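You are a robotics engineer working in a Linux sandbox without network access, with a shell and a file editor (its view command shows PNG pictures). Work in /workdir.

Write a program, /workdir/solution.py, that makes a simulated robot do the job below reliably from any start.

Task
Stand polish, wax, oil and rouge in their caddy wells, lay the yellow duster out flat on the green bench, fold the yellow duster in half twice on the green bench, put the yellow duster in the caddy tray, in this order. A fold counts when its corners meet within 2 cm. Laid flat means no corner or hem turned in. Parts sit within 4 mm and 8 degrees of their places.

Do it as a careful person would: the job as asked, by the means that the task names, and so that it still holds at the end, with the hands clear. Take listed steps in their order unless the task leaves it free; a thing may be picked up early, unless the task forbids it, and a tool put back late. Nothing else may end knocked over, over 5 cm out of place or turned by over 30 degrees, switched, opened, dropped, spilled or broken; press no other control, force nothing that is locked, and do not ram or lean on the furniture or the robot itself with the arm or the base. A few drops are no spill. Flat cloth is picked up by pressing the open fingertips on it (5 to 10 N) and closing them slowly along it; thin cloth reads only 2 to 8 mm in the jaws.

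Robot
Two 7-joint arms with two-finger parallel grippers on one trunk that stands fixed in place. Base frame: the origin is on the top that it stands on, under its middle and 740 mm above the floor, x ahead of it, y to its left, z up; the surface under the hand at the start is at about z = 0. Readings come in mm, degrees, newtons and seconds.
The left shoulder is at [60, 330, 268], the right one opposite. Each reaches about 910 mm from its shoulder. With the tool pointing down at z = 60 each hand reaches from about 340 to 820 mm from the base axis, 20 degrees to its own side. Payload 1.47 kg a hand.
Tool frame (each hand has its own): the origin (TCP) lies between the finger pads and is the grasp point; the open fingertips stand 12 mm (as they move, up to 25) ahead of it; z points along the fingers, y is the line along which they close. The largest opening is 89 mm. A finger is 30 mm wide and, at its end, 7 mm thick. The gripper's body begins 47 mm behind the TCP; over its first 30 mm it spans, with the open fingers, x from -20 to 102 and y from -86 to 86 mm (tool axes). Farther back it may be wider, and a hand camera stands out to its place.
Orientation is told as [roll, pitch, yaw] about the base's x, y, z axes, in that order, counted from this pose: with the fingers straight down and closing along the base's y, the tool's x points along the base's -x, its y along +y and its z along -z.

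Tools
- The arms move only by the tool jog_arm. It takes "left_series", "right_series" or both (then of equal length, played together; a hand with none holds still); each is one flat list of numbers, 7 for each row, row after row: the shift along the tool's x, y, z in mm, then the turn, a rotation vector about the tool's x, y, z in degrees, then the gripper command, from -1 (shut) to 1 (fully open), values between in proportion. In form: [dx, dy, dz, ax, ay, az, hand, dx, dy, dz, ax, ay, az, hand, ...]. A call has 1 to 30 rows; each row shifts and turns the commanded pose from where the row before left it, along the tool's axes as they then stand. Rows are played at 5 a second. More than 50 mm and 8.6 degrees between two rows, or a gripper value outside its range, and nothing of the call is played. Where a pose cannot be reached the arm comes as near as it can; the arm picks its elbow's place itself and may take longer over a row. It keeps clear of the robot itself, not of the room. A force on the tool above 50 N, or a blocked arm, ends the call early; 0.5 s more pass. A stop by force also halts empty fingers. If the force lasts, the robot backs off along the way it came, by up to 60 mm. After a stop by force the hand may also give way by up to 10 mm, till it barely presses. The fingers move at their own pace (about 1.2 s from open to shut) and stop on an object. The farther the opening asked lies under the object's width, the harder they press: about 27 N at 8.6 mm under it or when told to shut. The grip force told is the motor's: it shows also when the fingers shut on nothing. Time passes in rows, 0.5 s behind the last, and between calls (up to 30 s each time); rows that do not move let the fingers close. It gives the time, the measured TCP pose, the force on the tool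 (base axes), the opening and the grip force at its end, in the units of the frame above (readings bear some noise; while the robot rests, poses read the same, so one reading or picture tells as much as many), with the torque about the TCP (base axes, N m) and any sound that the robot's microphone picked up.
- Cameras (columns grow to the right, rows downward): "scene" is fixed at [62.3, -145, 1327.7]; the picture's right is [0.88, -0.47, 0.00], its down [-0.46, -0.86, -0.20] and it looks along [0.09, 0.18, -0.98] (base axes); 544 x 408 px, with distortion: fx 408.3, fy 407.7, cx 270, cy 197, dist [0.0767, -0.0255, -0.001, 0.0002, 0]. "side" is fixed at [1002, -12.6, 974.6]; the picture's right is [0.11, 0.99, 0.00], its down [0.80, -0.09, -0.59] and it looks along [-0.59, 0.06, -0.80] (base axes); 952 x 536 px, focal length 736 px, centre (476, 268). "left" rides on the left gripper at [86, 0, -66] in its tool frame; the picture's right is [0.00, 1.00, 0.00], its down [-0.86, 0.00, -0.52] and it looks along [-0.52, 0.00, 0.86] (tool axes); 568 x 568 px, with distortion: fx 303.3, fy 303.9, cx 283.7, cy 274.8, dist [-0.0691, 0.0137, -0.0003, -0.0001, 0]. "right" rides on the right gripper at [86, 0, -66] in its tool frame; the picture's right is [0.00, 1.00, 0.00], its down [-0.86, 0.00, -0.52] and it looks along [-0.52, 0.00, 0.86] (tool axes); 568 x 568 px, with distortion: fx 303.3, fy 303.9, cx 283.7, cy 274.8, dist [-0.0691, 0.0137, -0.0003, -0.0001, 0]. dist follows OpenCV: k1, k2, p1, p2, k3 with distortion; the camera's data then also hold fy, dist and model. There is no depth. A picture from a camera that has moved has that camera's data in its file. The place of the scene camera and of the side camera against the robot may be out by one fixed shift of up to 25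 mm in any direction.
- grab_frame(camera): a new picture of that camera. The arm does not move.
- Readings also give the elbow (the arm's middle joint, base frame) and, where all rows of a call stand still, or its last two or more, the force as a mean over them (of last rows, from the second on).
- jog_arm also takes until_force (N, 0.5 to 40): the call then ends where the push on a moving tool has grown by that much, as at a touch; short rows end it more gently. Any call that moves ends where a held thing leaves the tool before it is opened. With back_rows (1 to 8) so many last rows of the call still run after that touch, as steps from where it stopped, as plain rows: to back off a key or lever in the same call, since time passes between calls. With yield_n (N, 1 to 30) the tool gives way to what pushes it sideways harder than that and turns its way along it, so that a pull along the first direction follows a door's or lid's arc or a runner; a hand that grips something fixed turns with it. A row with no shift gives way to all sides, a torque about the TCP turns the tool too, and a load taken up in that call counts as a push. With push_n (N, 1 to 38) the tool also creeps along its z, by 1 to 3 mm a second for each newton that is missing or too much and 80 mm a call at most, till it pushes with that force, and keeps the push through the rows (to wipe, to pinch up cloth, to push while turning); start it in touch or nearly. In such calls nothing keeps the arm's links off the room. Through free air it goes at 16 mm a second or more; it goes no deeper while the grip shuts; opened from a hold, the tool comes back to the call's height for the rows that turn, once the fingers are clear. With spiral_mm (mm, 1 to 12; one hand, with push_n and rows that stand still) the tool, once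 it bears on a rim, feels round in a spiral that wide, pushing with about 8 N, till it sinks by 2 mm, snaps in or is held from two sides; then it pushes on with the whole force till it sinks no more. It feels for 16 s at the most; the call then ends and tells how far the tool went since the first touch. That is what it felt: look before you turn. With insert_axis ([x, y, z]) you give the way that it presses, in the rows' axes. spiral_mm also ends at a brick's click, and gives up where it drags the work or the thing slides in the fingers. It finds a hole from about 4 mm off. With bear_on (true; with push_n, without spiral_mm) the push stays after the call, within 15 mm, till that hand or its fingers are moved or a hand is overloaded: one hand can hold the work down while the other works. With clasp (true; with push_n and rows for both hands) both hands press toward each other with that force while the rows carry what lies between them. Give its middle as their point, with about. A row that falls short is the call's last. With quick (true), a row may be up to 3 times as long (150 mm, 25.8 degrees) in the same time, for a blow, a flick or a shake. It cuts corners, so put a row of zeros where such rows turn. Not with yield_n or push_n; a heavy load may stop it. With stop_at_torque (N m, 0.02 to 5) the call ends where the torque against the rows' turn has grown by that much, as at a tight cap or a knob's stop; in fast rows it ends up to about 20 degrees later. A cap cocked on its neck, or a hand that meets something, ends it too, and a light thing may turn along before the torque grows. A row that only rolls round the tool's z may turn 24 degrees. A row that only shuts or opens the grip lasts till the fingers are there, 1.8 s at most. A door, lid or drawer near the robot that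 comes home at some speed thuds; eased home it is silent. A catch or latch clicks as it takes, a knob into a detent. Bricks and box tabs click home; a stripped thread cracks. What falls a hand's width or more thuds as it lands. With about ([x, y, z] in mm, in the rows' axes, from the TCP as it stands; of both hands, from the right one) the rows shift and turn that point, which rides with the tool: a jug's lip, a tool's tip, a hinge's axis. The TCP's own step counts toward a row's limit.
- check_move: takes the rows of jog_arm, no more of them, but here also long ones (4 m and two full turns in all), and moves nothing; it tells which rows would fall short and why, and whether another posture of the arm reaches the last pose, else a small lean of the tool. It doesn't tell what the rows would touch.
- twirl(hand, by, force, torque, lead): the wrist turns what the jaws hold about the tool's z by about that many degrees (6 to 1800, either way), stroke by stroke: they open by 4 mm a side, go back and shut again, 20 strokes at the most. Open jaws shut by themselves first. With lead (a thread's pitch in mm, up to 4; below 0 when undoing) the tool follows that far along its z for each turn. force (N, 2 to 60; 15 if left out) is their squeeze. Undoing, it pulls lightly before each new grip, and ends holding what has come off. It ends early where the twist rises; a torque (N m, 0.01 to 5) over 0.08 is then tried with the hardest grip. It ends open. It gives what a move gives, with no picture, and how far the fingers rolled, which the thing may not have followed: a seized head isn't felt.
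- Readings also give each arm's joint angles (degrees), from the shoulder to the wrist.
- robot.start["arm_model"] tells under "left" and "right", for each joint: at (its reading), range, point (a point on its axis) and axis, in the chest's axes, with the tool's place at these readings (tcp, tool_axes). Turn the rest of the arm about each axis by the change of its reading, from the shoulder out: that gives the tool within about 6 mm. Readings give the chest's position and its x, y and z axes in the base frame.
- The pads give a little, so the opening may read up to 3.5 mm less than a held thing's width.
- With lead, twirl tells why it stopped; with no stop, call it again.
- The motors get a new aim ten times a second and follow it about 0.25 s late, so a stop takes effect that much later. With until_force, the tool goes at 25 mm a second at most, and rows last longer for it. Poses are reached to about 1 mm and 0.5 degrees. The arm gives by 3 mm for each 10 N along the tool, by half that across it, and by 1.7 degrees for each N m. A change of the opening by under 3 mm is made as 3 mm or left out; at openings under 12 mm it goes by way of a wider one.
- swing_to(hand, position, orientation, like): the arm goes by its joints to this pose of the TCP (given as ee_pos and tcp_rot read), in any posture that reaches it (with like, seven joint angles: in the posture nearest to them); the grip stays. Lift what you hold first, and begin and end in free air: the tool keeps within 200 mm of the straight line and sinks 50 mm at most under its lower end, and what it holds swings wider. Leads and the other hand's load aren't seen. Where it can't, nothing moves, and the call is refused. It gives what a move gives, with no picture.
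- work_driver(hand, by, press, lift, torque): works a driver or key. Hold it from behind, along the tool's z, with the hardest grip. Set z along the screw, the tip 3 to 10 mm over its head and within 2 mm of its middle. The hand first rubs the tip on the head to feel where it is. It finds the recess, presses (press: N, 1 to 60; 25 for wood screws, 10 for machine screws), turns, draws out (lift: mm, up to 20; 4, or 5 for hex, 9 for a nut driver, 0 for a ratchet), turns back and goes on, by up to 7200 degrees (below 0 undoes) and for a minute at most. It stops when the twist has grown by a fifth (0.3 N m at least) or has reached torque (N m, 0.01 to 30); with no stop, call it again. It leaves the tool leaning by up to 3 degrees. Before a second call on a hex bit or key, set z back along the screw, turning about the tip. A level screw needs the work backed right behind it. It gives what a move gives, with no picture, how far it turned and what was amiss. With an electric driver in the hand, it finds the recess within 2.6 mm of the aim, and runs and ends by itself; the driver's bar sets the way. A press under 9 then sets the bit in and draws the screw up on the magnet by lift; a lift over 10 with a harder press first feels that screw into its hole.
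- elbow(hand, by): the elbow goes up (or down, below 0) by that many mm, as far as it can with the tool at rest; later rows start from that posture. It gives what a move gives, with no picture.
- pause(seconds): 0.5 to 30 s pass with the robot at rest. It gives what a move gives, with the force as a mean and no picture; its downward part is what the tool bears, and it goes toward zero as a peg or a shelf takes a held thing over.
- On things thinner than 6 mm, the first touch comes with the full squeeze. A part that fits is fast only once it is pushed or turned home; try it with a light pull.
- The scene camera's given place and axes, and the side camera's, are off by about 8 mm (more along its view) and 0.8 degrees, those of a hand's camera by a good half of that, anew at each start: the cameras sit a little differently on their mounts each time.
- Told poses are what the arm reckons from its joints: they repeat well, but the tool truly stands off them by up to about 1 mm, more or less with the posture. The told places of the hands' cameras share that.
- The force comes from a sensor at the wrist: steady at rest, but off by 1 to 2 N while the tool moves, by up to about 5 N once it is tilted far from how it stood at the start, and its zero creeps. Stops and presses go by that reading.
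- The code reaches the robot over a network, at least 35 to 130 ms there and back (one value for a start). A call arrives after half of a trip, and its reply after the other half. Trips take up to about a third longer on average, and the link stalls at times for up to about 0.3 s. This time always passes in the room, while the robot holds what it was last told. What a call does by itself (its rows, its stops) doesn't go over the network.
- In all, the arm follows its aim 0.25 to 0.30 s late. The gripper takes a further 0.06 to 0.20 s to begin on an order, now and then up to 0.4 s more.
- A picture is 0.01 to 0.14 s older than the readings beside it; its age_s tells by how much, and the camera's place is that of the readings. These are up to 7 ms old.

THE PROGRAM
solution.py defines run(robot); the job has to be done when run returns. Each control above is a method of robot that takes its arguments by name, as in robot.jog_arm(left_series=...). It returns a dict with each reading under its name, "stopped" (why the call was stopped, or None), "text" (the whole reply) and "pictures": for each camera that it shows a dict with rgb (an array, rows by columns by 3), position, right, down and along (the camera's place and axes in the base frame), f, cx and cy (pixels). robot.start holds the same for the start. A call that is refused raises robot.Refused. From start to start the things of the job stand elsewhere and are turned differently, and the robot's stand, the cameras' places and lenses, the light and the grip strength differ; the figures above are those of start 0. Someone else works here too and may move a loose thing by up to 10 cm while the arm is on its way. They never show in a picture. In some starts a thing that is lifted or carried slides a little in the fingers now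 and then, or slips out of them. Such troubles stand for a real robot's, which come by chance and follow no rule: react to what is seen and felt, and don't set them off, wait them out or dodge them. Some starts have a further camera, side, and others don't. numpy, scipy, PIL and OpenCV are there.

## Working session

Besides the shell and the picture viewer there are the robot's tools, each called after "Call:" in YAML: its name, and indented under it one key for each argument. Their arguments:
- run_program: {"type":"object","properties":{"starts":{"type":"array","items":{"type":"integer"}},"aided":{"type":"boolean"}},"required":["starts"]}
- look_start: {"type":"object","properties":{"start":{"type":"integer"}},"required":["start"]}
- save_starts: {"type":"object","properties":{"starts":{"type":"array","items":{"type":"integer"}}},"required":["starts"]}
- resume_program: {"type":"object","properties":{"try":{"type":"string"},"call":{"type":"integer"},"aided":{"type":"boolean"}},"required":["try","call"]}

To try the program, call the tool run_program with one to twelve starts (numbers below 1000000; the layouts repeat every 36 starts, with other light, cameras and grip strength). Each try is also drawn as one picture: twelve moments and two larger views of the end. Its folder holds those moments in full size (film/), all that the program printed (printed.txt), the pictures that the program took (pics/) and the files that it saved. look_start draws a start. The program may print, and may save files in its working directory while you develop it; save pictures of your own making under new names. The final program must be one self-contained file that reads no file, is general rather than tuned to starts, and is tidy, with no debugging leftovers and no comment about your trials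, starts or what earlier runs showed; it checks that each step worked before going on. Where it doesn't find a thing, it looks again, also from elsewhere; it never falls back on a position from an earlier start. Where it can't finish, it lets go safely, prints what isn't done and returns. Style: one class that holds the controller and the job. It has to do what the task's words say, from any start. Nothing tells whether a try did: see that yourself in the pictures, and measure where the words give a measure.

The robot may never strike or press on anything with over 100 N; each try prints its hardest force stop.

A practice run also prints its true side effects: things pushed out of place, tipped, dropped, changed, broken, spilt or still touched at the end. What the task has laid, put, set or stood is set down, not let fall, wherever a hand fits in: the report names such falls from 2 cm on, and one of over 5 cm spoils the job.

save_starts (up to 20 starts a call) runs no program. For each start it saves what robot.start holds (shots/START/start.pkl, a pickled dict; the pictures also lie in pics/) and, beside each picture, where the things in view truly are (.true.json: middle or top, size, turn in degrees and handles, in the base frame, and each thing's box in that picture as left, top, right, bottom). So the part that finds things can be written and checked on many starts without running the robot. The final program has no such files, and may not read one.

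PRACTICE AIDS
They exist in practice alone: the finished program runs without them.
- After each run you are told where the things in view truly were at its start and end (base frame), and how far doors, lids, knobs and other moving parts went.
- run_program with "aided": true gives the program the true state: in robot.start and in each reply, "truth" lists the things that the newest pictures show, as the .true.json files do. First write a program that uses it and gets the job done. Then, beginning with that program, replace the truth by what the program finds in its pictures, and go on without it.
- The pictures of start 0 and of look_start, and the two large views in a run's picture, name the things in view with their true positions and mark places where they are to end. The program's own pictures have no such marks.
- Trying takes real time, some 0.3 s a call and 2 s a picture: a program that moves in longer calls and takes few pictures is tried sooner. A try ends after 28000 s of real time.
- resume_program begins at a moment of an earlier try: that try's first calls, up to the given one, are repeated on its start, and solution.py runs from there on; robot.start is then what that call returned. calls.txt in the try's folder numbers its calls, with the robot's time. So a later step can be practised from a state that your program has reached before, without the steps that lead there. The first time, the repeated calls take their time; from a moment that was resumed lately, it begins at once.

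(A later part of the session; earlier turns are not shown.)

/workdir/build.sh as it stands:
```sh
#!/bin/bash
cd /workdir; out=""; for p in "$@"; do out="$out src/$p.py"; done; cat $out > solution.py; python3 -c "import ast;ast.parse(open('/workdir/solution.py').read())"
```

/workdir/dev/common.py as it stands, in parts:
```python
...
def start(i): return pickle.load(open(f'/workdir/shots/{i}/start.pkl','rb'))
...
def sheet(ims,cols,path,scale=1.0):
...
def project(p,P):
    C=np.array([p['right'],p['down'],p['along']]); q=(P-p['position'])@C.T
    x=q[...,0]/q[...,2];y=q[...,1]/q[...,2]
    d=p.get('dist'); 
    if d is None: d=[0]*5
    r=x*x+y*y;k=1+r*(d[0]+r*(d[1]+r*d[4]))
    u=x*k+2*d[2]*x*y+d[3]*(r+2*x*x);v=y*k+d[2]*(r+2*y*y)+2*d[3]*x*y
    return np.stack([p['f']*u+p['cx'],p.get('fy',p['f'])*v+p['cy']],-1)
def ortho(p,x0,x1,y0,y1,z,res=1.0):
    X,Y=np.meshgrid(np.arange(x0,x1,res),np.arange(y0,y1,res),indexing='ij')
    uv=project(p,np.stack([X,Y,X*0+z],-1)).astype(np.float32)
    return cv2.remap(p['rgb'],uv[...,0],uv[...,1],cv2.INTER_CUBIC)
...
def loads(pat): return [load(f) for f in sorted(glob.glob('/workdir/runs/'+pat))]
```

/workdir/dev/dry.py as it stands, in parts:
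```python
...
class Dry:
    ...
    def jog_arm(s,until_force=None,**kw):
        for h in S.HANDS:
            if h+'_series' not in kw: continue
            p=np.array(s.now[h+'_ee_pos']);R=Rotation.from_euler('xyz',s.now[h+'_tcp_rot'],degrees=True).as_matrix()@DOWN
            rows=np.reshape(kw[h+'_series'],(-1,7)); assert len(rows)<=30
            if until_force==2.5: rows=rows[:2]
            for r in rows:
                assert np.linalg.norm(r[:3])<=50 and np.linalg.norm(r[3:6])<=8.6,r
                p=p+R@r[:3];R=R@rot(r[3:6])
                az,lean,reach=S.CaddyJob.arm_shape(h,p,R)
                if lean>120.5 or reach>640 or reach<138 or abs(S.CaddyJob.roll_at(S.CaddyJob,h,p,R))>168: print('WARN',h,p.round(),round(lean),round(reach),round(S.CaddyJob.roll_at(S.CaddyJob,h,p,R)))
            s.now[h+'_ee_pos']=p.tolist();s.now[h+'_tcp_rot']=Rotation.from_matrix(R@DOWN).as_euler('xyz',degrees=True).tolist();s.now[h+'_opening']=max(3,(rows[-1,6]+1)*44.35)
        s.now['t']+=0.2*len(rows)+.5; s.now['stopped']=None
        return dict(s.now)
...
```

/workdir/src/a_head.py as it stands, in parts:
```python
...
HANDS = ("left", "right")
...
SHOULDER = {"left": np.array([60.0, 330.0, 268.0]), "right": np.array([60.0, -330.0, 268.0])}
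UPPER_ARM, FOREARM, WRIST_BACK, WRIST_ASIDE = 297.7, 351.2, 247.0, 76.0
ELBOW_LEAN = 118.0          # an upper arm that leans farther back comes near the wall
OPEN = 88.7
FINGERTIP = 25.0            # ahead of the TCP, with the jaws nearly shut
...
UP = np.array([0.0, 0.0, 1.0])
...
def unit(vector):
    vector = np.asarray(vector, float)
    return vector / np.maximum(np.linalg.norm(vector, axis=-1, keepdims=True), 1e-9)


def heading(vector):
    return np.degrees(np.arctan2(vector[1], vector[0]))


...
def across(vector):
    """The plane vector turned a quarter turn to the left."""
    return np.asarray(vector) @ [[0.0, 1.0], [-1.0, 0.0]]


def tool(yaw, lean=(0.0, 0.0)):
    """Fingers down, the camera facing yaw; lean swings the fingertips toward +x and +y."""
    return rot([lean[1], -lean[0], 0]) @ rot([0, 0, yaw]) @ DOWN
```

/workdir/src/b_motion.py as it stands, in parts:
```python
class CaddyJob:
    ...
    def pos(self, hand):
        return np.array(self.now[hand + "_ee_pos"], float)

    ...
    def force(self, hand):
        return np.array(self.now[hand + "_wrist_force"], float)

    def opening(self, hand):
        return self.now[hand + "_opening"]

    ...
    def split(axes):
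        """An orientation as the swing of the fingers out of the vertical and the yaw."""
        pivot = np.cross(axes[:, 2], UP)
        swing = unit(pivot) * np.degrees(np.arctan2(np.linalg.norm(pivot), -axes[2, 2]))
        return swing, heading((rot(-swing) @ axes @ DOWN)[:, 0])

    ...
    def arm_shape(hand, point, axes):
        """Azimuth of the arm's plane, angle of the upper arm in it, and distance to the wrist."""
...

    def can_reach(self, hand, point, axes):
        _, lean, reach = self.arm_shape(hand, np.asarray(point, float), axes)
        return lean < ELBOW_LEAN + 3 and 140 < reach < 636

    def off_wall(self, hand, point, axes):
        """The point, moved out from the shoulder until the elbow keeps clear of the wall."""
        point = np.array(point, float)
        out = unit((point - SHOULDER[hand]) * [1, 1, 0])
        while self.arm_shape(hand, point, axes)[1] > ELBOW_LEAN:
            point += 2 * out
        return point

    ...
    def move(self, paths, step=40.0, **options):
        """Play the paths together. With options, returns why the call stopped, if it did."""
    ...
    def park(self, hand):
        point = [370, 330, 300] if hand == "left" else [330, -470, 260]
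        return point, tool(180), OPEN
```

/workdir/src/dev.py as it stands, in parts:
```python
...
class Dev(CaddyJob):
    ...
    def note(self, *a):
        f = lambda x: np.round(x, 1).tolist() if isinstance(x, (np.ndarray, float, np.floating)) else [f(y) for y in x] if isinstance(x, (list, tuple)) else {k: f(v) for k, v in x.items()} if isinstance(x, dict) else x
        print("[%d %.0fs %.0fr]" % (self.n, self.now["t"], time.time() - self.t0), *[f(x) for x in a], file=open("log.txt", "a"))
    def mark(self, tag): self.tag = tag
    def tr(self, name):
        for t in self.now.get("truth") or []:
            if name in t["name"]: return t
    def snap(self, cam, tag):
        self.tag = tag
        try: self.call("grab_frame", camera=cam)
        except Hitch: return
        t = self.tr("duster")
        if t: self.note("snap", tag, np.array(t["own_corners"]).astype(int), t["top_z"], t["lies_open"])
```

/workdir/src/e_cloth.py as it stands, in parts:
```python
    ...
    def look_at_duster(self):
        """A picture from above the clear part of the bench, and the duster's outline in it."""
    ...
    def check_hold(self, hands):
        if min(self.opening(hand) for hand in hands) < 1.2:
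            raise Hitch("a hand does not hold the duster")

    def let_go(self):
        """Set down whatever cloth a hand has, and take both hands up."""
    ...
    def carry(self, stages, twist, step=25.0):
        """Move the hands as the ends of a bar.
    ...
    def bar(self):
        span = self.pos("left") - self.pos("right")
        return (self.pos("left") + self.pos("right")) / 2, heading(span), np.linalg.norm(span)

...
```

```bash
cd /workdir; python3 - <<'E'
s=open('src/b_motion.py').read()
s=s.replace('''    def can_reach(self, hand, point, axes):
        _, lean, reach = self.arm_shape(hand, np.asarray(point, float), axes)
        return lean < ELBOW_LEAN + 3 and 140 < reach < 636
''','''    def elbow_lean(self, hand, point, axes):
        """How far back the upper arm may lean; the arm does not always turn fully to the side."""
        wrist = point - WRIST_BACK * axes[:, 2]
        return self.arm_shape(hand, point - [0, 0.4 * (wrist[1] - SHOULDER[hand][1]), 0], axes)[1]

    def can_reach(self, hand, point, axes):
        point = np.asarray(point, float)
        return self.elbow_lean(hand, point, axes) < ELBOW_LEAN + 3 and 140 < self.arm_shape(hand, point, axes)[2] < 636
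''')
s=s.replace('''        out = unit((point - SHOULDER[hand]) * [1, 1, 0])
        while self.arm_shape(hand, point, axes)[1] > ELBOW_LEAN:''','''        out = unit((point - SHOULDER[hand]) * [1, 0.4, 0])
        while self.elbow_lean(hand, point, axes) > ELBOW_LEAN:''')
s=s.replace('[330, -470, 260]','[370, -430, 260]')
open('src/b_motion.py','w').write(s)
s=open('src/a_head.py').read()
s=s.replace('ELBOW_LEAN = 118.0','ELBOW_LEAN = 120.0')
open('src/a_head.py','w').write(s)
E
cat > src/x3.py <<'E'
class X(Dev):
    def corners(self):
        t = self.tr("duster"); return np.array(t["own_corners"])[:, :2]
    def look(self, tag):
        self.mark(tag); view, ring = self.look_at_duster(); t = self.tr("duster"); c = np.array(t["own_corners"])
        self.note("TRUE", tag, c.astype(int), t["top_z"], 100 * t["lies_open"], "sides", np.linalg.norm(c - np.roll(c, 1, 0), axis=1))
        return view, ring
    def nip(self, grips, bite=30, clear=10, draw=1.0, tilt=0.0, push=8):
        """grips: hand -> (edge point, inward normal, yaw)"""
        w = bite + clear
        at = {h: e + n * (bite - w / 2) for h, (e, n, yaw) in grips.items()}
        ax = {h: tool(yaw, n * tilt) for h, (e, n, yaw) in grips.items()}
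        off = {h: -FINGERTIP * ax[h][:2, 2] for h in grips}
        self.move({h: [(self.off_wall(h, [*at[h], 130], ax[h]), ax[h], w), ([*at[h] + off[h], 60],), ([*at[h] + off[h], 42],)] for h in grips})
        self.move({h: [([*at[h] + off[h], FINGERTIP + 4],)] for h in grips}, step=4, until_force=6)
        self.move({h: [(None, None, None, 3)] for h in grips}, push_n=push)
        self.snap("left", "down")
        shut = {h: [(self.pos(h) + np.r_[n * draw * w / 2, 0], None, 0, 5), (None, None, None, 3)] for h, (e, n, yaw) in grips.items()}
        if self.move(shut, push_n=push):
            self.note("stopped closing")
            self.move({hand: [(None, None, 0, 5)] for hand in grips}, push_n=push)
        self.note("pinched", [(hand, self.pos(hand), self.force(hand), self.opening(hand)) for hand in grips])
        self.snap("left", "shut")
        self.move({hand: [(self.pos(hand) + 30 * UP,)] for hand in grips})
        self.note("lifted", [(hand, self.opening(hand)) for hand in grips])
        self.check_hold(grips)
    def turn_over(self, zr=34, wo=40, **kw):
        c = self.corners(); far = c[np.argsort(-c[:, 0])[:2]]; L, R = far[np.argsort(-far[:, 1])]
        u = unit(L - R); n = across(u); a = heading(u)
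        self.nip({"left": (L - 13 * u, n, a + 180), "right": (R + 13 * u, n, a)}, **kw)
        tw = {"left": 180, "right": 0}; m, a, gap = self.bar(); x, y = self.spot
        self.carry([([500, m[1], 200], a, gap), ([540, y, 370], 90, gap)], tw, step=35)
        self.check_hold(HANDS); self.snap("side", "hung")
        lo = ((-8, 0),) * 2
        self.carry([([575, y, 360], 90, gap), ([562, y, 305], 90, gap), ([400, y, 130], 90, gap, lo), ([305, y, 50], 90, gap, lo), ([270, y, zr], 90, gap, lo)], tw)
        self.snap("left", "laid")
        self.carry([([270, y, zr], 90, gap, lo, wo, 3), ([270, y, zr], 90, gap, lo, None, 2)], tw)
        self.snap("left", "open")
        self.carry([([275, y, zr + 35], 90, gap, lo), ([330, y, 120], 90, gap, lo)], tw)
def run(robot):
    j = X(robot); j.caddy = np.array([400, 351, 0.0]); j.mount = np.array([-0.36, -0.681, 6.943, -0.372, 0.29, -0.084]); j.spot = np.array([414.0, -65])
    try:
        j.look("look")
        for kw in (dict(), dict(bite=22, clear=8), dict(bite=30, clear=0, draw=0)):
            j.note(kw); j.turn_over(**kw); j.look("look")
    except Hitch as e:
        j.note("FAILED", e)
E
./build.sh a_head b_motion c_vision e_cloth dev x3
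sed -i 's/az,lean,reach=S.CaddyJob.arm_shape(h,p,R)/az,lean,reach=S.CaddyJob.arm_shape(h,p,R); lean=S.CaddyJob.elbow_lean(S.CaddyJob,h,p,R)/; s/lean>120.5/lean>123/' dev/dry.py
cat > /tmp/dry2.py <<'E'
import sys; sys.path[:0]=['/workdir','/workdir/dev']
from dry import *
os.makedirs('/tmp/dry',exist_ok=True); os.chdir('/tmp/dry'); os.system('rm -f /tmp/dry/*')
p=loads(sys.argv[1]+'.pkl'); r=Dry(0,p); r.start.update(p[0]['now']); r.now=dict(r.start); S.run(r)
print(open('log.txt').read()[-1500:])
E
python3 /tmp/dry2.py '009_start0/p056*' | cut -c1-200 | head -40
```

```text
, 1]] 12.0 98.0 sides [331.0, 334.0, 331.0, 326.0]
[17 24s 0r] {'bite': 22, 'clear': 8}
[21 30s 0r] snap down [[254, -223, 1], [588, -225, 1], [584, 106, 1], [258, 108, 1]] 12.0 1.0
[22 32s 0r] pinched [['left', [562.2, 92.7, 29.0], [-0.2, 0.5, -0.2], 3], ['right', [565.8, -212.3, 29.0], [0.1, 0.2, -0.2], 3]]
[23 32s 0r] snap shut [[254, -223, 1], [588, -225, 1], [584, 106, 1], [258, 108, 1]] 12.0 1.0
[24 33s 0r] lifted [['left', 3], ['right', 3]]
[27 40s 0r] snap laid [[254, -223, 1], [588, -225, 1], [584, 106, 1], [258, 108, 1]] 12.0 1.0
[29 42s 1r] snap open [[254, -223, 1], [588, -225, 1], [584, 106, 1], [258, 108, 1]] 12.0 1.0
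[32 47s 1r] TRUE look [[254, -223, 1], [588, -225, 1], [584, 106, 1], [258, 108, 1]] 12.0 98.0 sides [331.0, 334.0, 331.0, 326.0]
[32 47s 1r] {'bite': 30, 'clear': 0, 'draw': 0}
[36 53s 1r] snap down [[254, -223, 1], [588, -225, 1], [584, 106, 1], [258, 108, 1]] 12.0 1.0
[37 55s 1r] pinched [['left', [569.2, 92.8, 29.0], [-0.2, 0.5, -0.2], 3], ['right', [572.8, -212.2, 29.0], [0.1, 0.2, -0.2], 3]]
[38 55s 1r] snap shut [[254, -223, 1], [588, -225, 1], [584, 106, 1], [258, 108, 1]] 12.0 1.0
[39 55s 1r] lifted [['left', 3], ['right', 3]]
[42 63s 1r] snap laid [[254, -223, 1], [588, -225, 1], [584, 106, 1], [258, 108, 1]] 12.0 1.0
[44 65s 1r] snap open [[254, -223, 1], [588, -225, 1], [584, 106, 1], [258, 108, 1]] 12.0 1.0
[47 69s 1r] TRUE look [[254, -223, 1], [588, -225, 1], [584, 106, 1], [258, 108, 1]] 12.0 98.0 sides [331.0, 334.0, 331.0, 326.0]
```

Call:
resume_program:
  try: "009_start0"
  call: 55
  aided: true

```text
start 0: the program ran to its end; ended at 132 s after 9 calls; force stops 0; side effects: duster is still touched; picture: runs/010_start0/film.png
truly, at the start (base frame, mm): small oil bottle middle [512.0, 170.0, 53.0], turned 90.0 degrees; brass polish bottle middle [258.0, 191.0, 57.0], turned 72.0 degrees; wax tin middle [365.0, 142.0, 34.0], turned -80.0 degrees; red rouge bar middle [310.0, 186.0, 44.0], turned 95.0 degrees; yellow duster middle [315.0, -111.0, 21.0], its own corners [[371.0, -63.0, 1.0], [417.0, -174.0, 5.0], [308.0, -81.0, 41.0], [298.0, -28.0, 12.0]], 22% lying open; green bench top [200.0, 195.0, 0.0], turned -90.0 degrees; caddy tray top [429.0, 351.0, 14.0], turned 90.0 degrees; oak polishing caddy middle [400.0, 351.0, 25.0], turned 90.0 degrees; polishing board middle [400.0, 295.0, 5.0], turned 90.0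 degrees
truly, at the end (base frame, mm): small oil bottle middle [512.0, 170.0, 53.0], turned 90.0 degrees; brass polish bottle middle [258.0, 191.0, 57.0], turned 72.0 degrees; wax tin middle [365.0, 142.0, 34.0], turned -80.0 degrees; red rouge bar middle [310.0, 186.0, 44.0], turned 95.0 degrees; yellow duster middle [420.0, -60.0, 3.0], its own corners [[257.0, -225.0, 1.0], [588.0, -220.0, 1.0], [553.0, 105.0, 37.0], [257.0, 107.0, 1.0]], 97% lying open; green bench top [200.0, 195.0, 0.0], turned -90.0 degrees; caddy tray top [429.0, 351.0, 14.0], turned 90.0 degrees; polishing board middle [400.0, 295.0, 5.0], turned 90.0 degrees; oak polishing caddy middle [400.0, 351.0, 25.0], turned 90.0 degrees
```

```bash
cd /workdir; cut -c1-220 runs/010_start0/log.txt; python3 - <<'E'
import sys; sys.path[:0]=['/workdir/dev']
from common import *
sheet([d['rgb'][170:470,134:434] for d in loads('010_start0/p*left_[ds]*.pkl')],4,'/workdir/viz/a.png',1.5)
E
```

```text
[2 122s 3r] TRUE look [[254, -223, 1], [588, -225, 1], [584, 106, 1], [258, 108, 1]] 12.0 98.0 sides [331.0, 334.0, 331.0, 326.0]
[2 122s 3r] {}
[6 129s 13r] snap down [[254, -223, 1], [589, -224, 1], [586, 105, 1], [258, 108, 1]] 11.0 1.0
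[7 131s 20r] pinched [['left', [556.9, 91.8, 26.4], [2.0, -0.6, 7.2], 2.0], ['right', [561.1, -211.6, 26.3], [1.2, 0.9, 7.2], 0.0]]
[8 131s 21r] snap shut [[257, -225, 1], [570, -217, 1], [557, 103, 13], [257, 107, 1]] 16.0 0.9
[9 132s 24r] lifted [['left', 2.0], ['right', 0.0]]
[9 132s 24r] FAILED a hand does not hold the duster
```

View /workdir/viz/a.png

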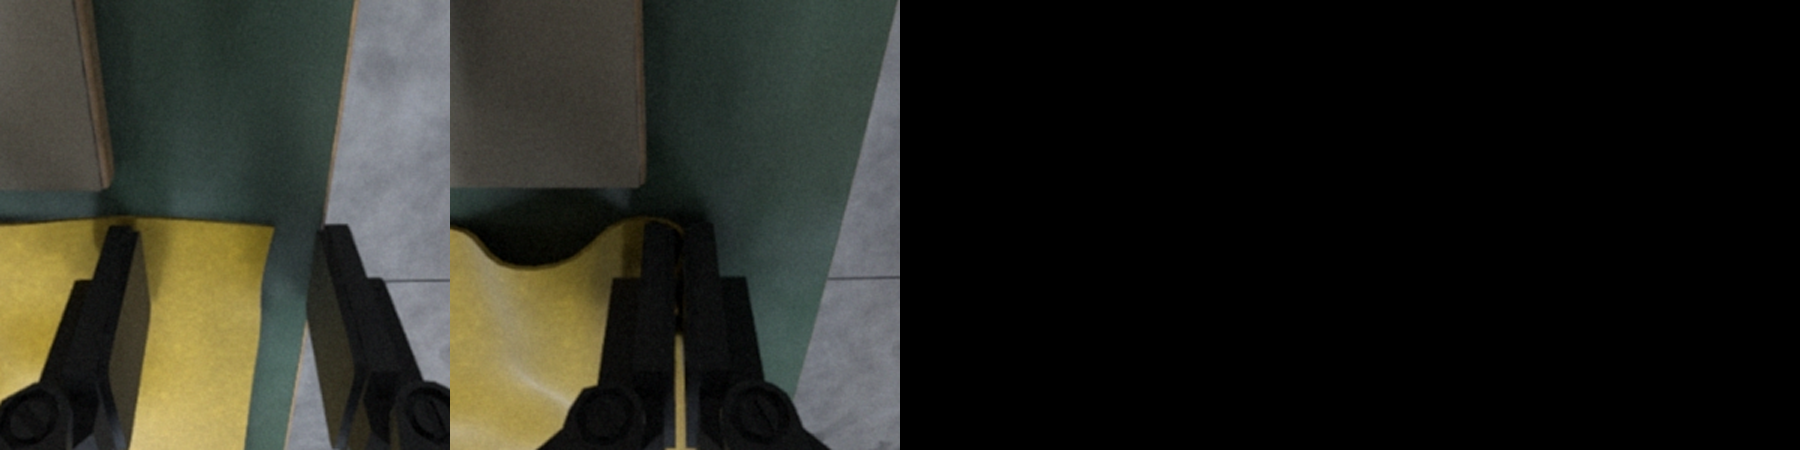

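```bash
cd /workdir; python3 - <<'E'
s=open('src/x3.py').read()
i=s.index('    try:\n        j.look')
s=s[:i]+'''    j.look("look")
    for kw in (dict(bite=40, clear=4, draw=0), dict(bite=36, clear=14, draw=0), dict(bite=46, clear=-3, draw=0), dict(bite=30, clear=14, draw=-0.5)):
        j.note(kw)
        try: j.turn_over(**kw)
        except Hitch as e: j.note("FAILED", e); j.let_go()
        j.look("look")
'''
open('src/x3.py','w').write(s)
E
./build.sh a_head b_motion c_vision e_cloth dev x3
```

```text
(no output)
```

Call:
resume_program:
  try: "009_start0"
  call: 55
  aided: true

```text
start 0: the program ran to its end; ended at 239 s after 68 calls; force stops 0; side effects: none; picture: runs/011_start0/film.png
truly, at the start (base frame, mm): small oil bottle middle [512.0, 170.0, 53.0], turned 90.0 degrees; brass polish bottle middle [258.0, 191.0, 57.0], turned 72.0 degrees; wax tin middle [365.0, 142.0, 34.0], turned -80.0 degrees; red rouge bar middle [310.0, 186.0, 44.0], turned 95.0 degrees; yellow duster middle [315.0, -111.0, 21.0], its own corners [[371.0, -63.0, 1.0], [417.0, -174.0, 5.0], [308.0, -81.0, 41.0], [298.0, -28.0, 12.0]], 22% lying open; green bench top [200.0, 195.0, 0.0], turned -90.0 degrees; caddy tray top [429.0, 351.0, 14.0], turned 90.0 degrees; oak polishing caddy middle [400.0, 351.0, 25.0], turned 90.0 degrees; polishing board middle [400.0, 295.0, 5.0], turned 90.0 degrees
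truly, at the end (base frame, mm): small oil bottle middle [495.0, 170.0, 53.0], turned 88.0 degrees; brass polish bottle middle [243.0, 199.0, 57.0], turned 70.0 degrees; wax tin middle [348.0, 147.0, 34.0], turned -82.0 degrees; red rouge bar middle [294.0, 193.0, 44.0], turned 93.0 degrees; yellow duster middle [404.0, -66.0, 2.0], its own corners [[279.0, -232.0, 5.0], [560.0, -235.0, 4.0], [569.0, 101.0, 1.0], [289.0, 102.0, 3.0]], 90% lying open; green bench top [200.0, 195.0, 0.0], turned -90.0 degrees; caddy tray top [419.0, 353.0, 14.0], turned 88.0 degrees
```

```bash
cd /workdir; cut -c1-220 runs/011_start0/log.txt | grep -v "snap down"; python3 - <<'E'
import sys; sys.path[:0]=['/workdir/dev']
from common import *
sheet([cv2.resize(d['rgb'][150:470,124:444] if d['tag']!='look' else np.ascontiguousarray(ortho(d,180,620,-290,150,2,1)[::-1,::-1]),(320,320),interpolation=cv2.INTER_AREA) for d in loads('011_start0/p*left_*.pkl')[1:]],5,'/workdir/viz/a.png',1.0)
E
```

```text
[2 122s 3r] TRUE look [[254, -223, 1], [588, -225, 1], [584, 106, 1], [258, 108, 1]] 12.0 98.0 sides [331.0, 334.0, 331.0, 326.0]
[2 122s 3r] {'bite': 40, 'clear': 4, 'draw': 0}
[7 133s 30r] pinched [['left', [568.0, 90.3, 26.4], [0.1, -0.7, 6.9], 2.7], ['right', [571.6, -210.6, 26.2], [-1.2, 0.9, 8.4], 2.4]]
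[8 133s 32r] snap shut [[274, -224, 1], [572, -215, 1], [569, 98, 9], [270, 108, 1]] 17.0 0.9
[9 134s 37r] lifted [['left', 2.7], ['right', 2.4]]
[11 137s 51r] snap hung [[540, -219, 41], [540, -222, 344], [541, 94, 352], [559, 98, 46]] 360.0 0.1
[13 142s 73r] snap laid [[567, -206, 1], [269, -221, 9], [269, 94, 16], [537, 119, 1]] 25.0 0.9
[15 144s 78r] snap open [[565, -205, 1], [250, -210, 20], [253, 90, 45], [536, 119, 1]] 45.0 0.9
[18 149s 86r] TRUE look [[565, -205, 1], [247, -213, 19], [208, 79, 1], [536, 119, 1]] 22.0 95.0 sides [325.3, 318.6, 295.1, 330.4]
[18 149s 86r] {'bite': 36, 'clear': 14, 'draw': 0}
[23 164s 122r] pinched [['left', [532.0, 102.2, 26.7], [5.2, -2.6, 7.7], 12.4], ['right', [554.8, -192.0, 26.3], [-2.0, -0.1, 8.8], 2.7]]
[24 164s 124r] snap shut [[557, -206, 4], [273, -224, 20], [224, 95, 2], [536, 113, 1]] 20.0 0.9
[25 165s 128r] lifted [['left', 11.6], ['right', 2.7]]
[27 168s 143r] snap hung [[541, -229, 347], [522, -218, 56], [543, 101, 40], [545, 96, 343]] 361.0 0.1
[29 173s 171r] snap laid [[267, -228, 11], [565, -228, 1], [568, 101, 1], [270, 97, 8]] 26.0 0.9
[31 175s 179r] snap open [[249, -228, 17], [565, -227, 1], [567, 102, 2], [266, 84, 27]] 27.0 1.0
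[35 182s 192r] TRUE look [[235, -228, 10], [565, -227, 1], [567, 102, 2], [249, 95, 24]] 24.0 99.0 sides [323.6, 330.1, 329.0, 318.8]
[35 182s 192r] {'bite': 46, 'clear': -3, 'draw': 0}
[40 197s 243r] pinched [['left', [545.0, 87.6, 26.5], [-2.0, 0.0, 9.9], 8.3], ['right', [542.4, -213.6, 32.4], [-1.8, 1.2, 8.2], 2.4]]
[41 197s 245r] snap shut [[261, -241, 6], [559, -212, 1], [549, 102, 2], [266, 86, 25]] 25.0 0.9
[42 198s 251r] lifted [['left', 2.0], ['right', 2.4]]
[44 201s 265r] snap hung [[550, -255, 55], [558, -215, 338], [542, 96, 338], [556, 76, 42]] 358.0 0.2
[46 206s 290r] snap laid [[544, -261, 1], [280, -218, 12], [267, 93, 5], [566, 74, 1]] 26.0 0.9
[48 208s 298r] snap open [[544, -261, 1], [262, -216, 30], [256, 95, 17], [566, 74, 1]] 30.0 1.0
[51 213s 307r] TRUE look [[544, -261, 1], [249, -221, 32], [245, 95, 16], [566, 74, 1]] 32.0 98.0 sides [335.7, 299.3, 316.4, 322.0]
[51 213s 307r] {'bite': 30, 'clear': 14, 'draw': -0.5}
[56 222s 325r] pinched [['left', [568.0, 59.0, 26.1], [-2.2, -0.3, 8.5], 2.7], ['right', [549.7, -247.4, 26.1], [-2.7, -0.1, 8.3], 2.4]]
[57 222s 326r] snap shut [[549, -259, 1], [276, -224, 32], [274, 95, 15], [570, 72, 1]] 32.0 1.0
[58 223s 329r] lifted [['left', 2.7], ['right', 2.4]]
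[60 226s 342r] snap hung [[540, -232, 344], [521, -227, 50], [514, 104, 48], [540, 102, 344]] 360.0 0.1
[62 231s 364r] snap laid [[267, -231, 8], [560, -235, 4], [568, 101, 1], [269, 102, 8]] 23.0 0.9
[64 233s 370r] snap open [[279, -232, 5], [560, -235, 4], [569, 101, 1], [289, 102, 3]] 17.0 0.9
[68 239s 378r] TRUE look [[279, -232, 5], [560, -235, 4], [569, 101, 1], [289, 102, 3]] 17.0 90.0 sides [334.2, 281.0, 336.1, 280.0]
```

View /workdir/viz/a.png

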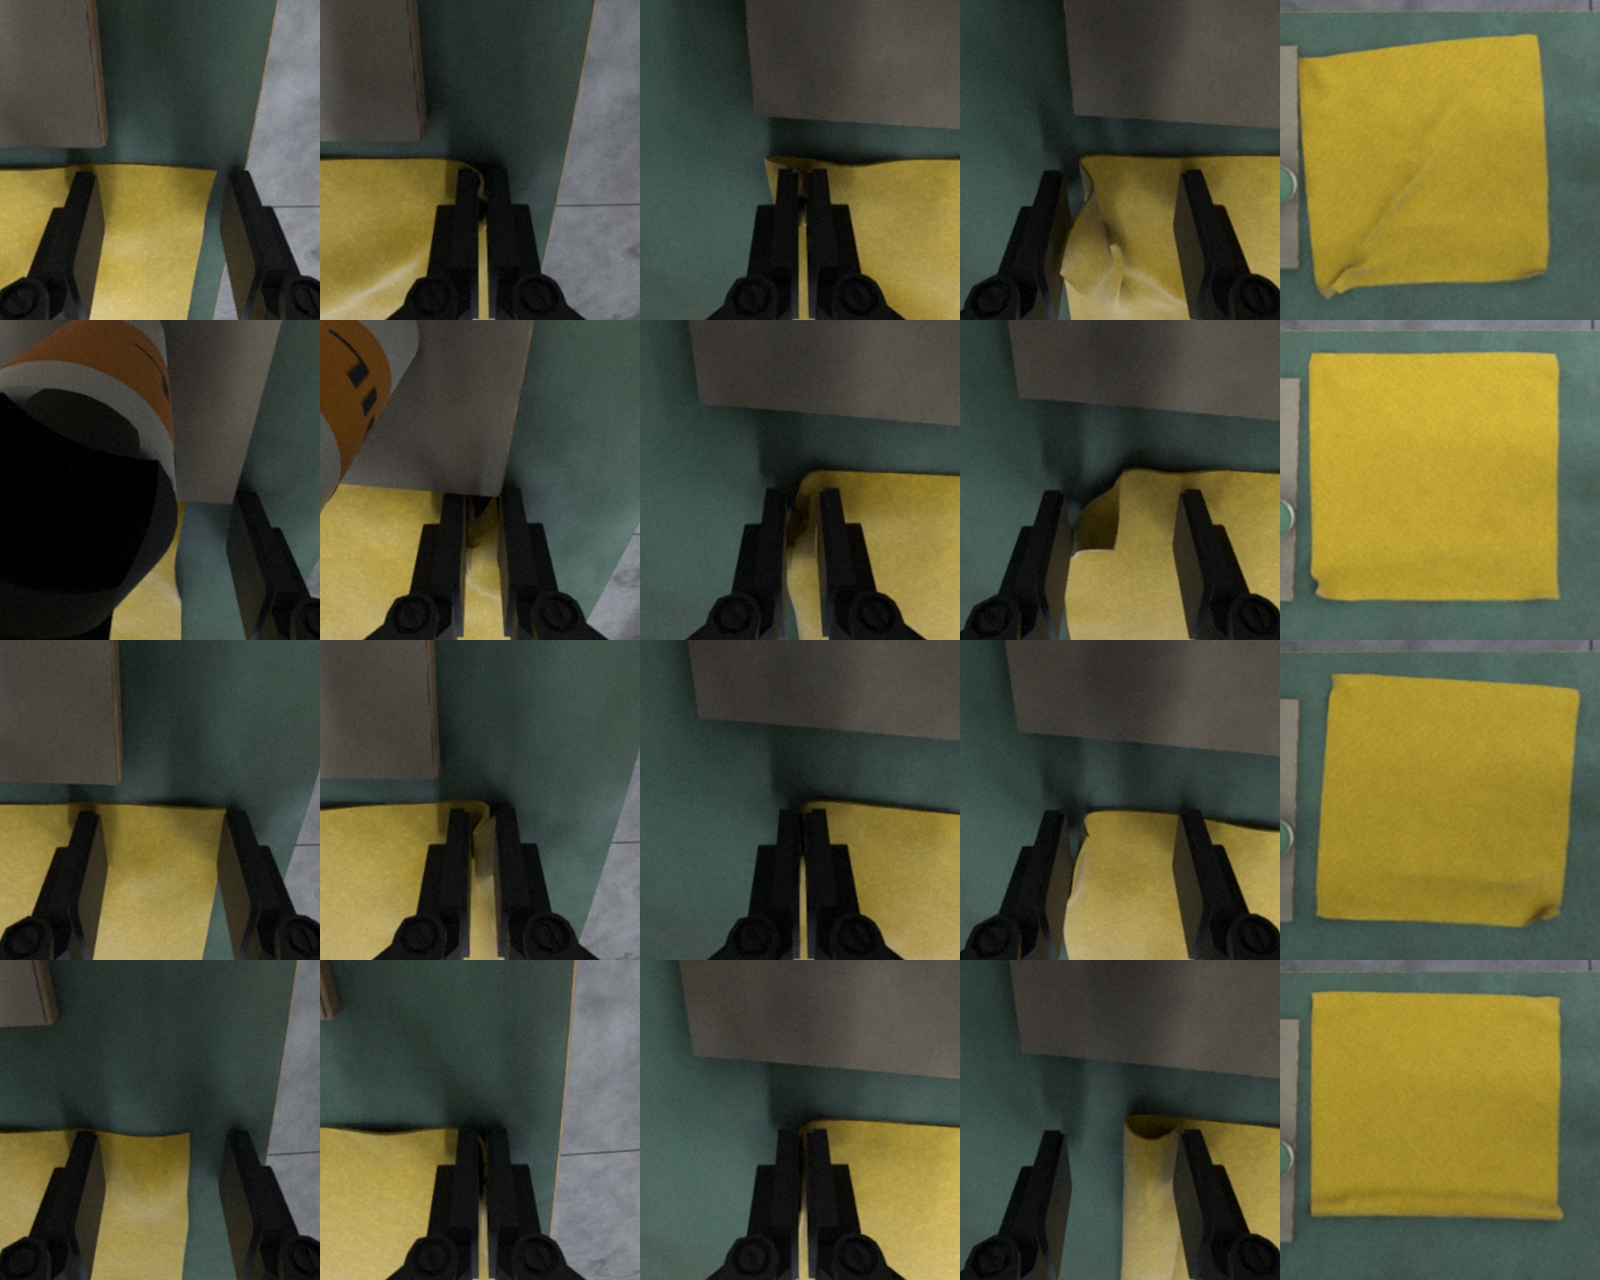

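```bash
cd /workdir; python3 - <<'E'
s=open('src/x3.py').read()
s=s.replace('''        shut = {h: [(self.pos(h) + np.r_[n * draw * w / 2, 0], None, 0, 5), (None, None, None, 3)] for h, (e, n, yaw) in grips.items()}''',
'''        shut = {h: [(None, None, w * 5 / 6, 1), (self.pos(h) + np.r_[n * draw * w / 2 * 5 / 6, 0], None, 0, 5), (self.pos(h) + np.r_[n * draw * w / 2, 0], None, None, 1), (None, None, None, 2)] for h, (e, n, yaw) in grips.items()}''')
i=s.index('        self.carry([([500, m[1]'); k=s.index('def run')
s=s[:i]+'''        self.carry([([540, m[1], 180], a, gap), ([570, y, 370], 90, gap + 3), ([570, y, 370], 90, gap + 3, None, None, 5)], tw, step=35)
        self.check_hold(HANDS); self.snap("side", "hung")
        lo = ((-20, 0),) * 2; gap += 3
        self.carry([([572, y, 340], 90, gap), ([560, y, 300], 90, gap), ([405, y, 130], 90, gap, lo), ([315, y, 50], 90, gap, lo), ([284, y, zr - 2], 90, gap, lo)], tw)
        self.snap("left", "laid")
        self.carry([([284 - wo / 2, y, zr], 90, gap, lo, wo, 3), ([284 - wo / 2, y, zr], 90, gap, lo, None, 1)], tw)
        self.snap("left", "open")
        self.carry([([234 - wo / 2, y, zr], 90, gap, lo, None, 5), ([234 - wo / 2, y, zr + 30], 90, gap, lo), ([300, y, 120], 90, gap, lo)], tw)
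'''+s[k:]
s=s.replace('zr=34, wo=40','zr=35, wo=30').replace('[414.0, -65]','[414.0, -85]')
s=s.replace('(dict(bite=40, clear=4, draw=0), dict(bite=36, clear=14, draw=0), dict(bite=46, clear=-3, draw=0), dict(bite=30, clear=14, draw=-0.5))','(dict(bite=40, clear=4, draw=1), dict(bite=44, clear=0, draw=1, zr=38), dict(bite=38, clear=12, draw=0.8, zr=33), dict(bite=34, clear=6, draw=0.8, zr=35))')
open('src/x3.py','w').write(s)
E
./build.sh a_head b_motion c_vision e_cloth dev x3; python3 /tmp/dry2.py '009_start0/p056*' | grep -c WARN;  python3 /tmp/dry2.py '009_start0/p056*' | grep WARN | head
cat > dev/closeups.py <<'E'
import sys; sys.path[:0]=['/workdir/dev']
from common import *
cols=int(sys.argv[1]); ims=[]
for p in sys.argv[2:]:
  for d in loads(p+'.pkl'):
    far=d['position'][2]>500 and d['cam']=='left'
    im=np.ascontiguousarray(ortho(d,190,620,-300,130,2,1)[::-1,::-1]) if far else d['rgb'][:,192:760] if d['cam']=='side' else d['rgb'][150:470,124:444]
    im=cv2.resize(im,(300,300),interpolation=cv2.INTER_AREA); t=d['T'].get('yellow duster')
    if far and t:
        for k,c in enumerate(t['own_corners']): cv2.circle(im,(int((130-c[1])*300/430),int((620-c[0])*300/430)),3,(255,0,0),1)
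    cv2.putText(im,d['file'].split('/')[3].replace('_start','s')+' %d %s'%(d['n'],d['tag']),(3,12),0,0.45,(255,80,80),1); ims.append(im)
sheet(ims,cols,'/workdir/viz/a.png'); print(len(ims))
E
```

```text
0
```

Call:
resume_program:
  try: "009_start0"
  call: 55
  aided: true

```text
start 0: the program ran to its end; ended at 238 s after 68 calls; force stops 0; side effects: none; picture: runs/012_start0/film.png
truly, at the start (base frame, mm): small oil bottle middle [512.0, 170.0, 53.0], turned 90.0 degrees; brass polish bottle middle [258.0, 191.0, 57.0], turned 72.0 degrees; wax tin middle [365.0, 142.0, 34.0], turned -80.0 degrees; red rouge bar middle [310.0, 186.0, 44.0], turned 95.0 degrees; yellow duster middle [315.0, -111.0, 21.0], its own corners [[371.0, -63.0, 1.0], [417.0, -174.0, 5.0], [308.0, -81.0, 41.0], [298.0, -28.0, 12.0]], 22% lying open; green bench top [200.0, 195.0, 0.0], turned -90.0 degrees; caddy tray top [429.0, 351.0, 14.0], turned 90.0 degrees; oak polishing caddy middle [400.0, 351.0, 25.0], turned 90.0 degrees; polishing board middle [400.0, 295.0, 5.0], turned 90.0 degrees
truly, at the end (base frame, mm): small oil bottle middle [512.0, 170.0, 53.0], turned 90.0 degrees; brass polish bottle middle [258.0, 191.0, 57.0], turned 72.0 degrees; wax tin middle [365.0, 142.0, 34.0], turned -80.0 degrees; red rouge bar middle [310.0, 186.0, 44.0], turned 95.0 degrees; yellow duster middle [387.0, -70.0, 2.0], its own corners [[241.0, -252.0, 11.0], [528.0, -227.0, 1.0], [475.0, 99.0, 1.0], [209.0, 73.0, 1.0]], 91% lying open; green bench top [200.0, 195.0, 0.0], turned -90.0 degrees; caddy tray top [429.0, 351.0, 14.0], turned 90.0 degrees
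```

```bash
cd /workdir; cut -c1-220 runs/012_start0/log.txt | grep -v -E "snap (down|laid)|lifted"; python3 dev/closeups.py 4 '012_start0/p*left_[slo]*'
```

```text
[2 122s 3r] TRUE look [[254, -223, 1], [588, -225, 1], [584, 106, 1], [258, 108, 1]] 12.0 98.0 sides [331.0, 334.0, 331.0, 326.0]
[2 122s 3r] {'bite': 40, 'clear': 4, 'draw': 1}
[7 132s 26r] pinched [['left', [548.2, 90.8, 26.5], [2.4, -0.3, 8.0], 3.6], ['right', [551.9, -211.5, 26.3], [1.7, 1.2, 8.1], 4.1]]
[8 132s 28r] snap shut [[261, -224, 1], [553, -217, 1], [548, 89, 15], [258, 108, 1]] 17.0 0.9
[11 137s 46r] snap hung [[577, -242, 42], [571, -244, 345], [569, 67, 357], [580, 84, 45]] 361.0 0.1
[15 143s 69r] snap open [[538, -225, 1], [275, -243, 4], [270, 61, 33], [539, 105, 4]] 33.0 0.8
[18 150s 84r] TRUE look [[537, -222, 1], [221, -246, 18], [171, 51, 1], [495, 111, 4]] 20.0 96.0 sides [335.7, 317.4, 301.7, 329.5]
[18 150s 84r] {'bite': 44, 'clear': 0, 'draw': 1, 'zr': 38}
[23 160s 107r] pinched [['left', [456.1, 91.7, 26.3], [2.2, 0.3, 7.6], 3.6], ['right', [494.7, -213.6, 26.6], [0.2, 0.7, 9.6], 4.8]]
[24 160s 108r] snap shut [[498, -226, 1], [232, -254, 18], [174, 64, 1], [455, 94, 9]] 18.0 0.9
[27 166s 134r] snap hung [[569, -252, 342], [562, -240, 56], [560, 86, 43], [570, 75, 353]] 357.0 0.1
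[31 173s 162r] snap open [[275, -250, 7], [532, -249, 1], [504, 77, 1], [266, 71, 14]] 17.0 0.8
[35 180s 175r] TRUE look [[240, -248, 14], [529, -250, 1], [504, 77, 1], [248, 74, 1]] 19.0 89.0 sides [322.4, 289.3, 328.0, 256.0]
[35 180s 175r] {'bite': 38, 'clear': 12, 'draw': 0.8, 'zr': 33}
[40 189s 196r] pinched [['left', [476.1, 61.1, 27.2], [1.6, 1.0, 9.1], 2.7], ['right', [499.2, -239.0, 26.9], [1.9, -0.1, 7.9], 3.2]]
[41 189s 198r] snap shut [[243, -249, 8], [500, -250, 1], [477, 72, 1], [259, 80, 1]] 18.0 0.8
[44 194s 217r] snap hung [[555, -222, 79], [575, -248, 317], [573, 74, 281], [569, 106, 120]] 361.0 0.1
[48 201s 244r] snap open [[516, -225, 3], [297, -251, 3], [340, 77, 2], [500, 95, 5]] 20.0 0.8
[51 208s 257r] TRUE look [[485, -225, 1], [252, -253, 1], [290, 76, 2], [447, 101, 20]] 20.0 79.0 sides [328.8, 234.7, 331.2, 160.0]
[51 208s 257r] {'bite': 34, 'clear': 6, 'draw': 0.8, 'zr': 35}
[56 218s 281r] pinched [['left', [420.9, 83.6, 26.4], [0.8, 0.5, 9.1], 2.7], ['right', [457.2, -215.8, 26.2], [1.7, -0.1, 8.2], 2.7]]
[57 218s 282r] snap shut [[459, -226, 2], [261, -250, 1], [304, 80, 2], [422, 77, 29]] 29.0 0.7
[60 223s 300r] snap hung [[570, -249, 345], [557, -242, 46], [574, 84, 46], [571, 65, 371]] 371.0 0.1
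[64 229s 328r] snap open [[248, -247, 17], [535, -246, 1], [505, 82, 1], [253, 69, 32]] 32.0 0.9
[68 238s 339r] TRUE look [[241, -252, 11], [528, -227, 1], [475, 99, 1], [209, 73, 1]] 18.0 91.0 sides [326.7, 288.3, 330.3, 267.3]
17
```

View /workdir/viz/a.png

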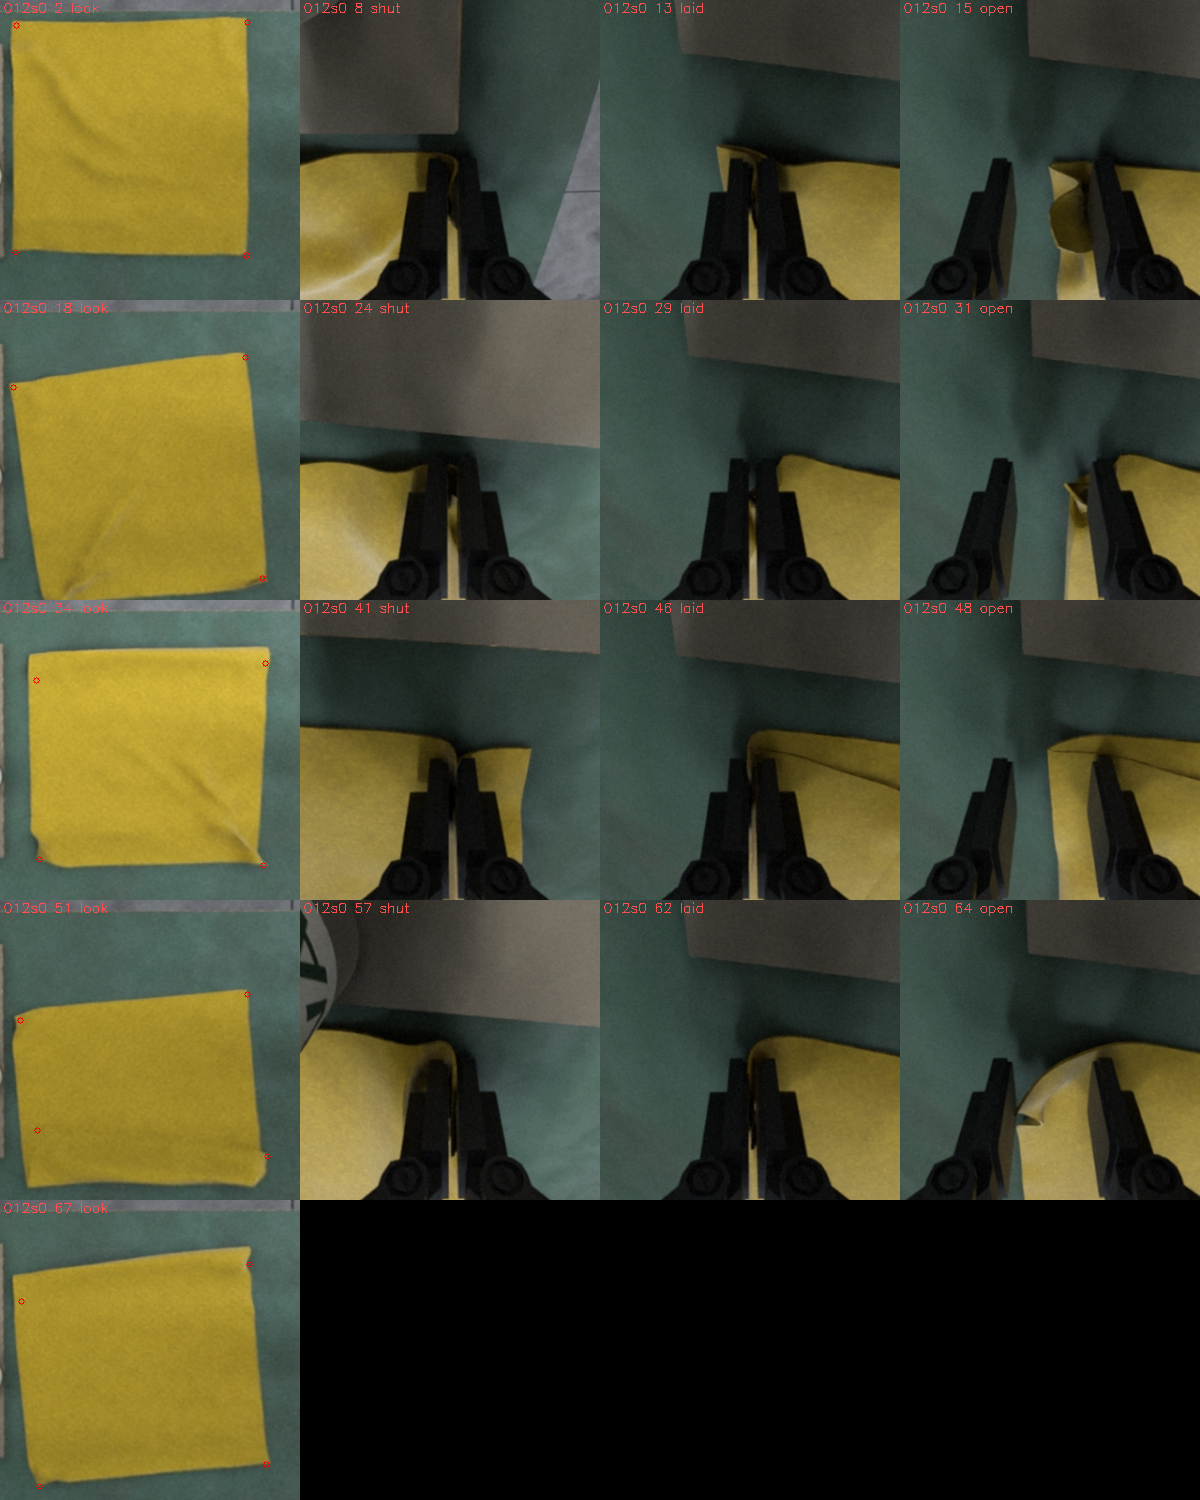

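```bash
cd /workdir; cat > /tmp/tab.py <<'E'
import glob,re,numpy as np
out=[]
for f in sorted(glob.glob('/workdir/runs/009*/log.txt')):
    prev=None;var=None;st=None
    for l in open(f):
        if 'TRUE look' in l:
            c=np.array(eval(re.search(r'\[\[.*\]\]',l).group(0))); o=float(l.split()[-1])
            if var is not None and prev is not None and st:
                gap,outw=st; 
                idx=np.argsort(-c[:,0] if outw else c[:,0]); h=c[idx[:2]]; fr=c[idx[2:]]
                pi=prev[0]; ph=pi[idx[:2]]
                d=[min(np.linalg.norm(ph[:,:2]-np.array(g)[:2],axis=1)) for g in pin]
                if o>80: out.append((var,outw,f.split('/')[3][9:],round(prev[1]),round(o),round(gap),'prevhem',round(np.linalg.norm(ph[0]-ph[1])),'d',np.round(d).tolist(),'held',round(np.linalg.norm(h[0]-h[1])),h[:,2].tolist(),'free',round(np.linalg.norm(fr[0]-fr[1])),fr[:,2].tolist(),'len',round(abs(h[:,0].mean()-fr[:,0].mean()))))
            prev=(c,o);var=None;st=None
        elif 'variant' in l: var=int(l.split()[-1])
        elif 'stretched' in l: st=(float(l.split()[4]),'True' in l)
        elif 'pinched' in l: pin=[x[1] for x in eval(l[l.index('[['):])]
for o in sorted(out): print(*o)
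E
python3 /tmp/tab.py
```

```text
0 False 17 95 96 234 prevhem 310 d [43.0, 42.0] held 314 [1, 1] free 289 [1, 1] len 304
0 False 17 96 96 234 prevhem 314 d [42.0, 42.0] held 300 [1, 1] free 320 [13, 1] len 321
0 False 2 95 95 258 prevhem 324 d [40.0, 42.0] held 322 [1, 1] free 337 [1, 1] len 305
0 False 25 88 99 236 prevhem 316 d [28.0, 41.0] held 316 [1, 1] free 334 [1, 6] len 324
0 True 15 81 86 242 prevhem 303 d [41.0, 39.0] held 312 [2, 1] free 262 [1, 1] len 323
0 True 18 72 88 220 prevhem 300 d [40.0, 35.0] held 232 [1, 8] free 302 [1, 1] len 286
0 True 18 92 90 234 prevhem 307 d [25.0, 42.0] held 293 [1, 1] free 298 [3, 1] len 286
0 True 2 98 95 234 prevhem 320 d [46.0, 34.0] held 273 [2, 7] free 324 [1, 1] len 306
0 True 25 89 92 235 prevhem 316 d [37.0, 41.0] held 280 [1, 1] free 323 [1, 4] len 284
0 True 32 88 85 234 prevhem 328 d [43.0, 43.0] held 308 [1, 1] free 284 [1, 1] len 288
1 False 15 86 86 267 prevhem 319 d [35.0, 36.0] held 316 [1, 1] free 321 [1, 1] len 264
1 False 17 94 95 235 prevhem 330 d [41.0, 46.0] held 310 [1, 1] free 272 [1, 1] len 298
1 False 18 82 90 260 prevhem 272 d [23.0, 21.0] held 279 [1, 1] free 328 [1, 1] len 300
1 False 18 90 82 237 prevhem 299 d [11.0, 41.0] held 243 [1, 1] free 281 [1, 1] len 286
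1 False 2 54 83 218 prevhem 266 d [37.0, 14.0] held 245 [1, 3] free 303 [1, 7] len 304
1 False 2 83 98 254 prevhem 327 d [34.0, 41.0] held 318 [1, 5] free 320 [6, 1] len 320
1 False 27 76 91 252 prevhem 327 d [36.0, 40.0] held 301 [5, 1] free 313 [2, 1] len 318
1 False 32 91 88 236 prevhem 290 d [42.0, 21.0] held 301 [1, 1] free 328 [1, 13] len 296
1 True 18 90 91 234 prevhem 328 d [44.0, 41.0] held 288 [1, 1] free 295 [1, 2] len 290
1 True 25 94 95 235 prevhem 315 d [27.0, 44.0] held 292 [1, 1] free 334 [1, 1] len 316
2 False 0 56 93 273 prevhem 303 d [18.0, 39.0] held 304 [3, 1] free 330 [1, 1] len 314
2 False 10 46 97 250 prevhem 314 d [35.0, 44.0] held 330 [23, 1] free 323 [1, 3] len 320
2 False 17 79 94 238 prevhem 319 d [40.0, 40.0] held 320 [1, 1] free 288 [1, 1] len 306
2 False 21 74 92 202 prevhem 258 d [37.0, 28.0] held 270 [2, 1] free 335 [5, 1] len 318
2 False 25 94 84 238 prevhem 312 d [38.0, 35.0] held 303 [2, 2] free 265 [1, 1] len 276
2 False 25 95 89 255 prevhem 334 d [40.0, 40.0] held 313 [1, 1] free 316 [1, 1] len 292
2 False 32 55 91 262 prevhem 199 d [34.0, 3.0] held 290 [1, 1] free 309 [1, 6] len 264
2 False 32 85 90 235 prevhem 310 d [33.0, 45.0] held 319 [1, 3] free 330 [1, 3] len 298
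2 True 0 96 98 239 prevhem 329 d [40.0, 43.0] held 331 [1, 1] free 331 [1, 1] len 330
2 True 15 86 91 260 prevhem 321 d [39.0, 35.0] held 324 [3, 2] free 290 [1, 1] len 265
2 True 25 67 94 235 prevhem 292 d [18.0, 41.0] held 315 [1, 1] free 313 [1, 1] len 290
2 True 25 84 88 218 prevhem 265 d [23.0, 18.0] held 252 [1, 1] free 290 [1, 4] len 284
2 True 27 91 95 240 prevhem 313 d [37.0, 39.0] held 283 [5, 1] free 324 [1, 1] len 322
2 True 31 66 82 252 prevhem 244 d [41.0, 15.0] held 271 [1, 1] free 299 [11, 31] len 262
```

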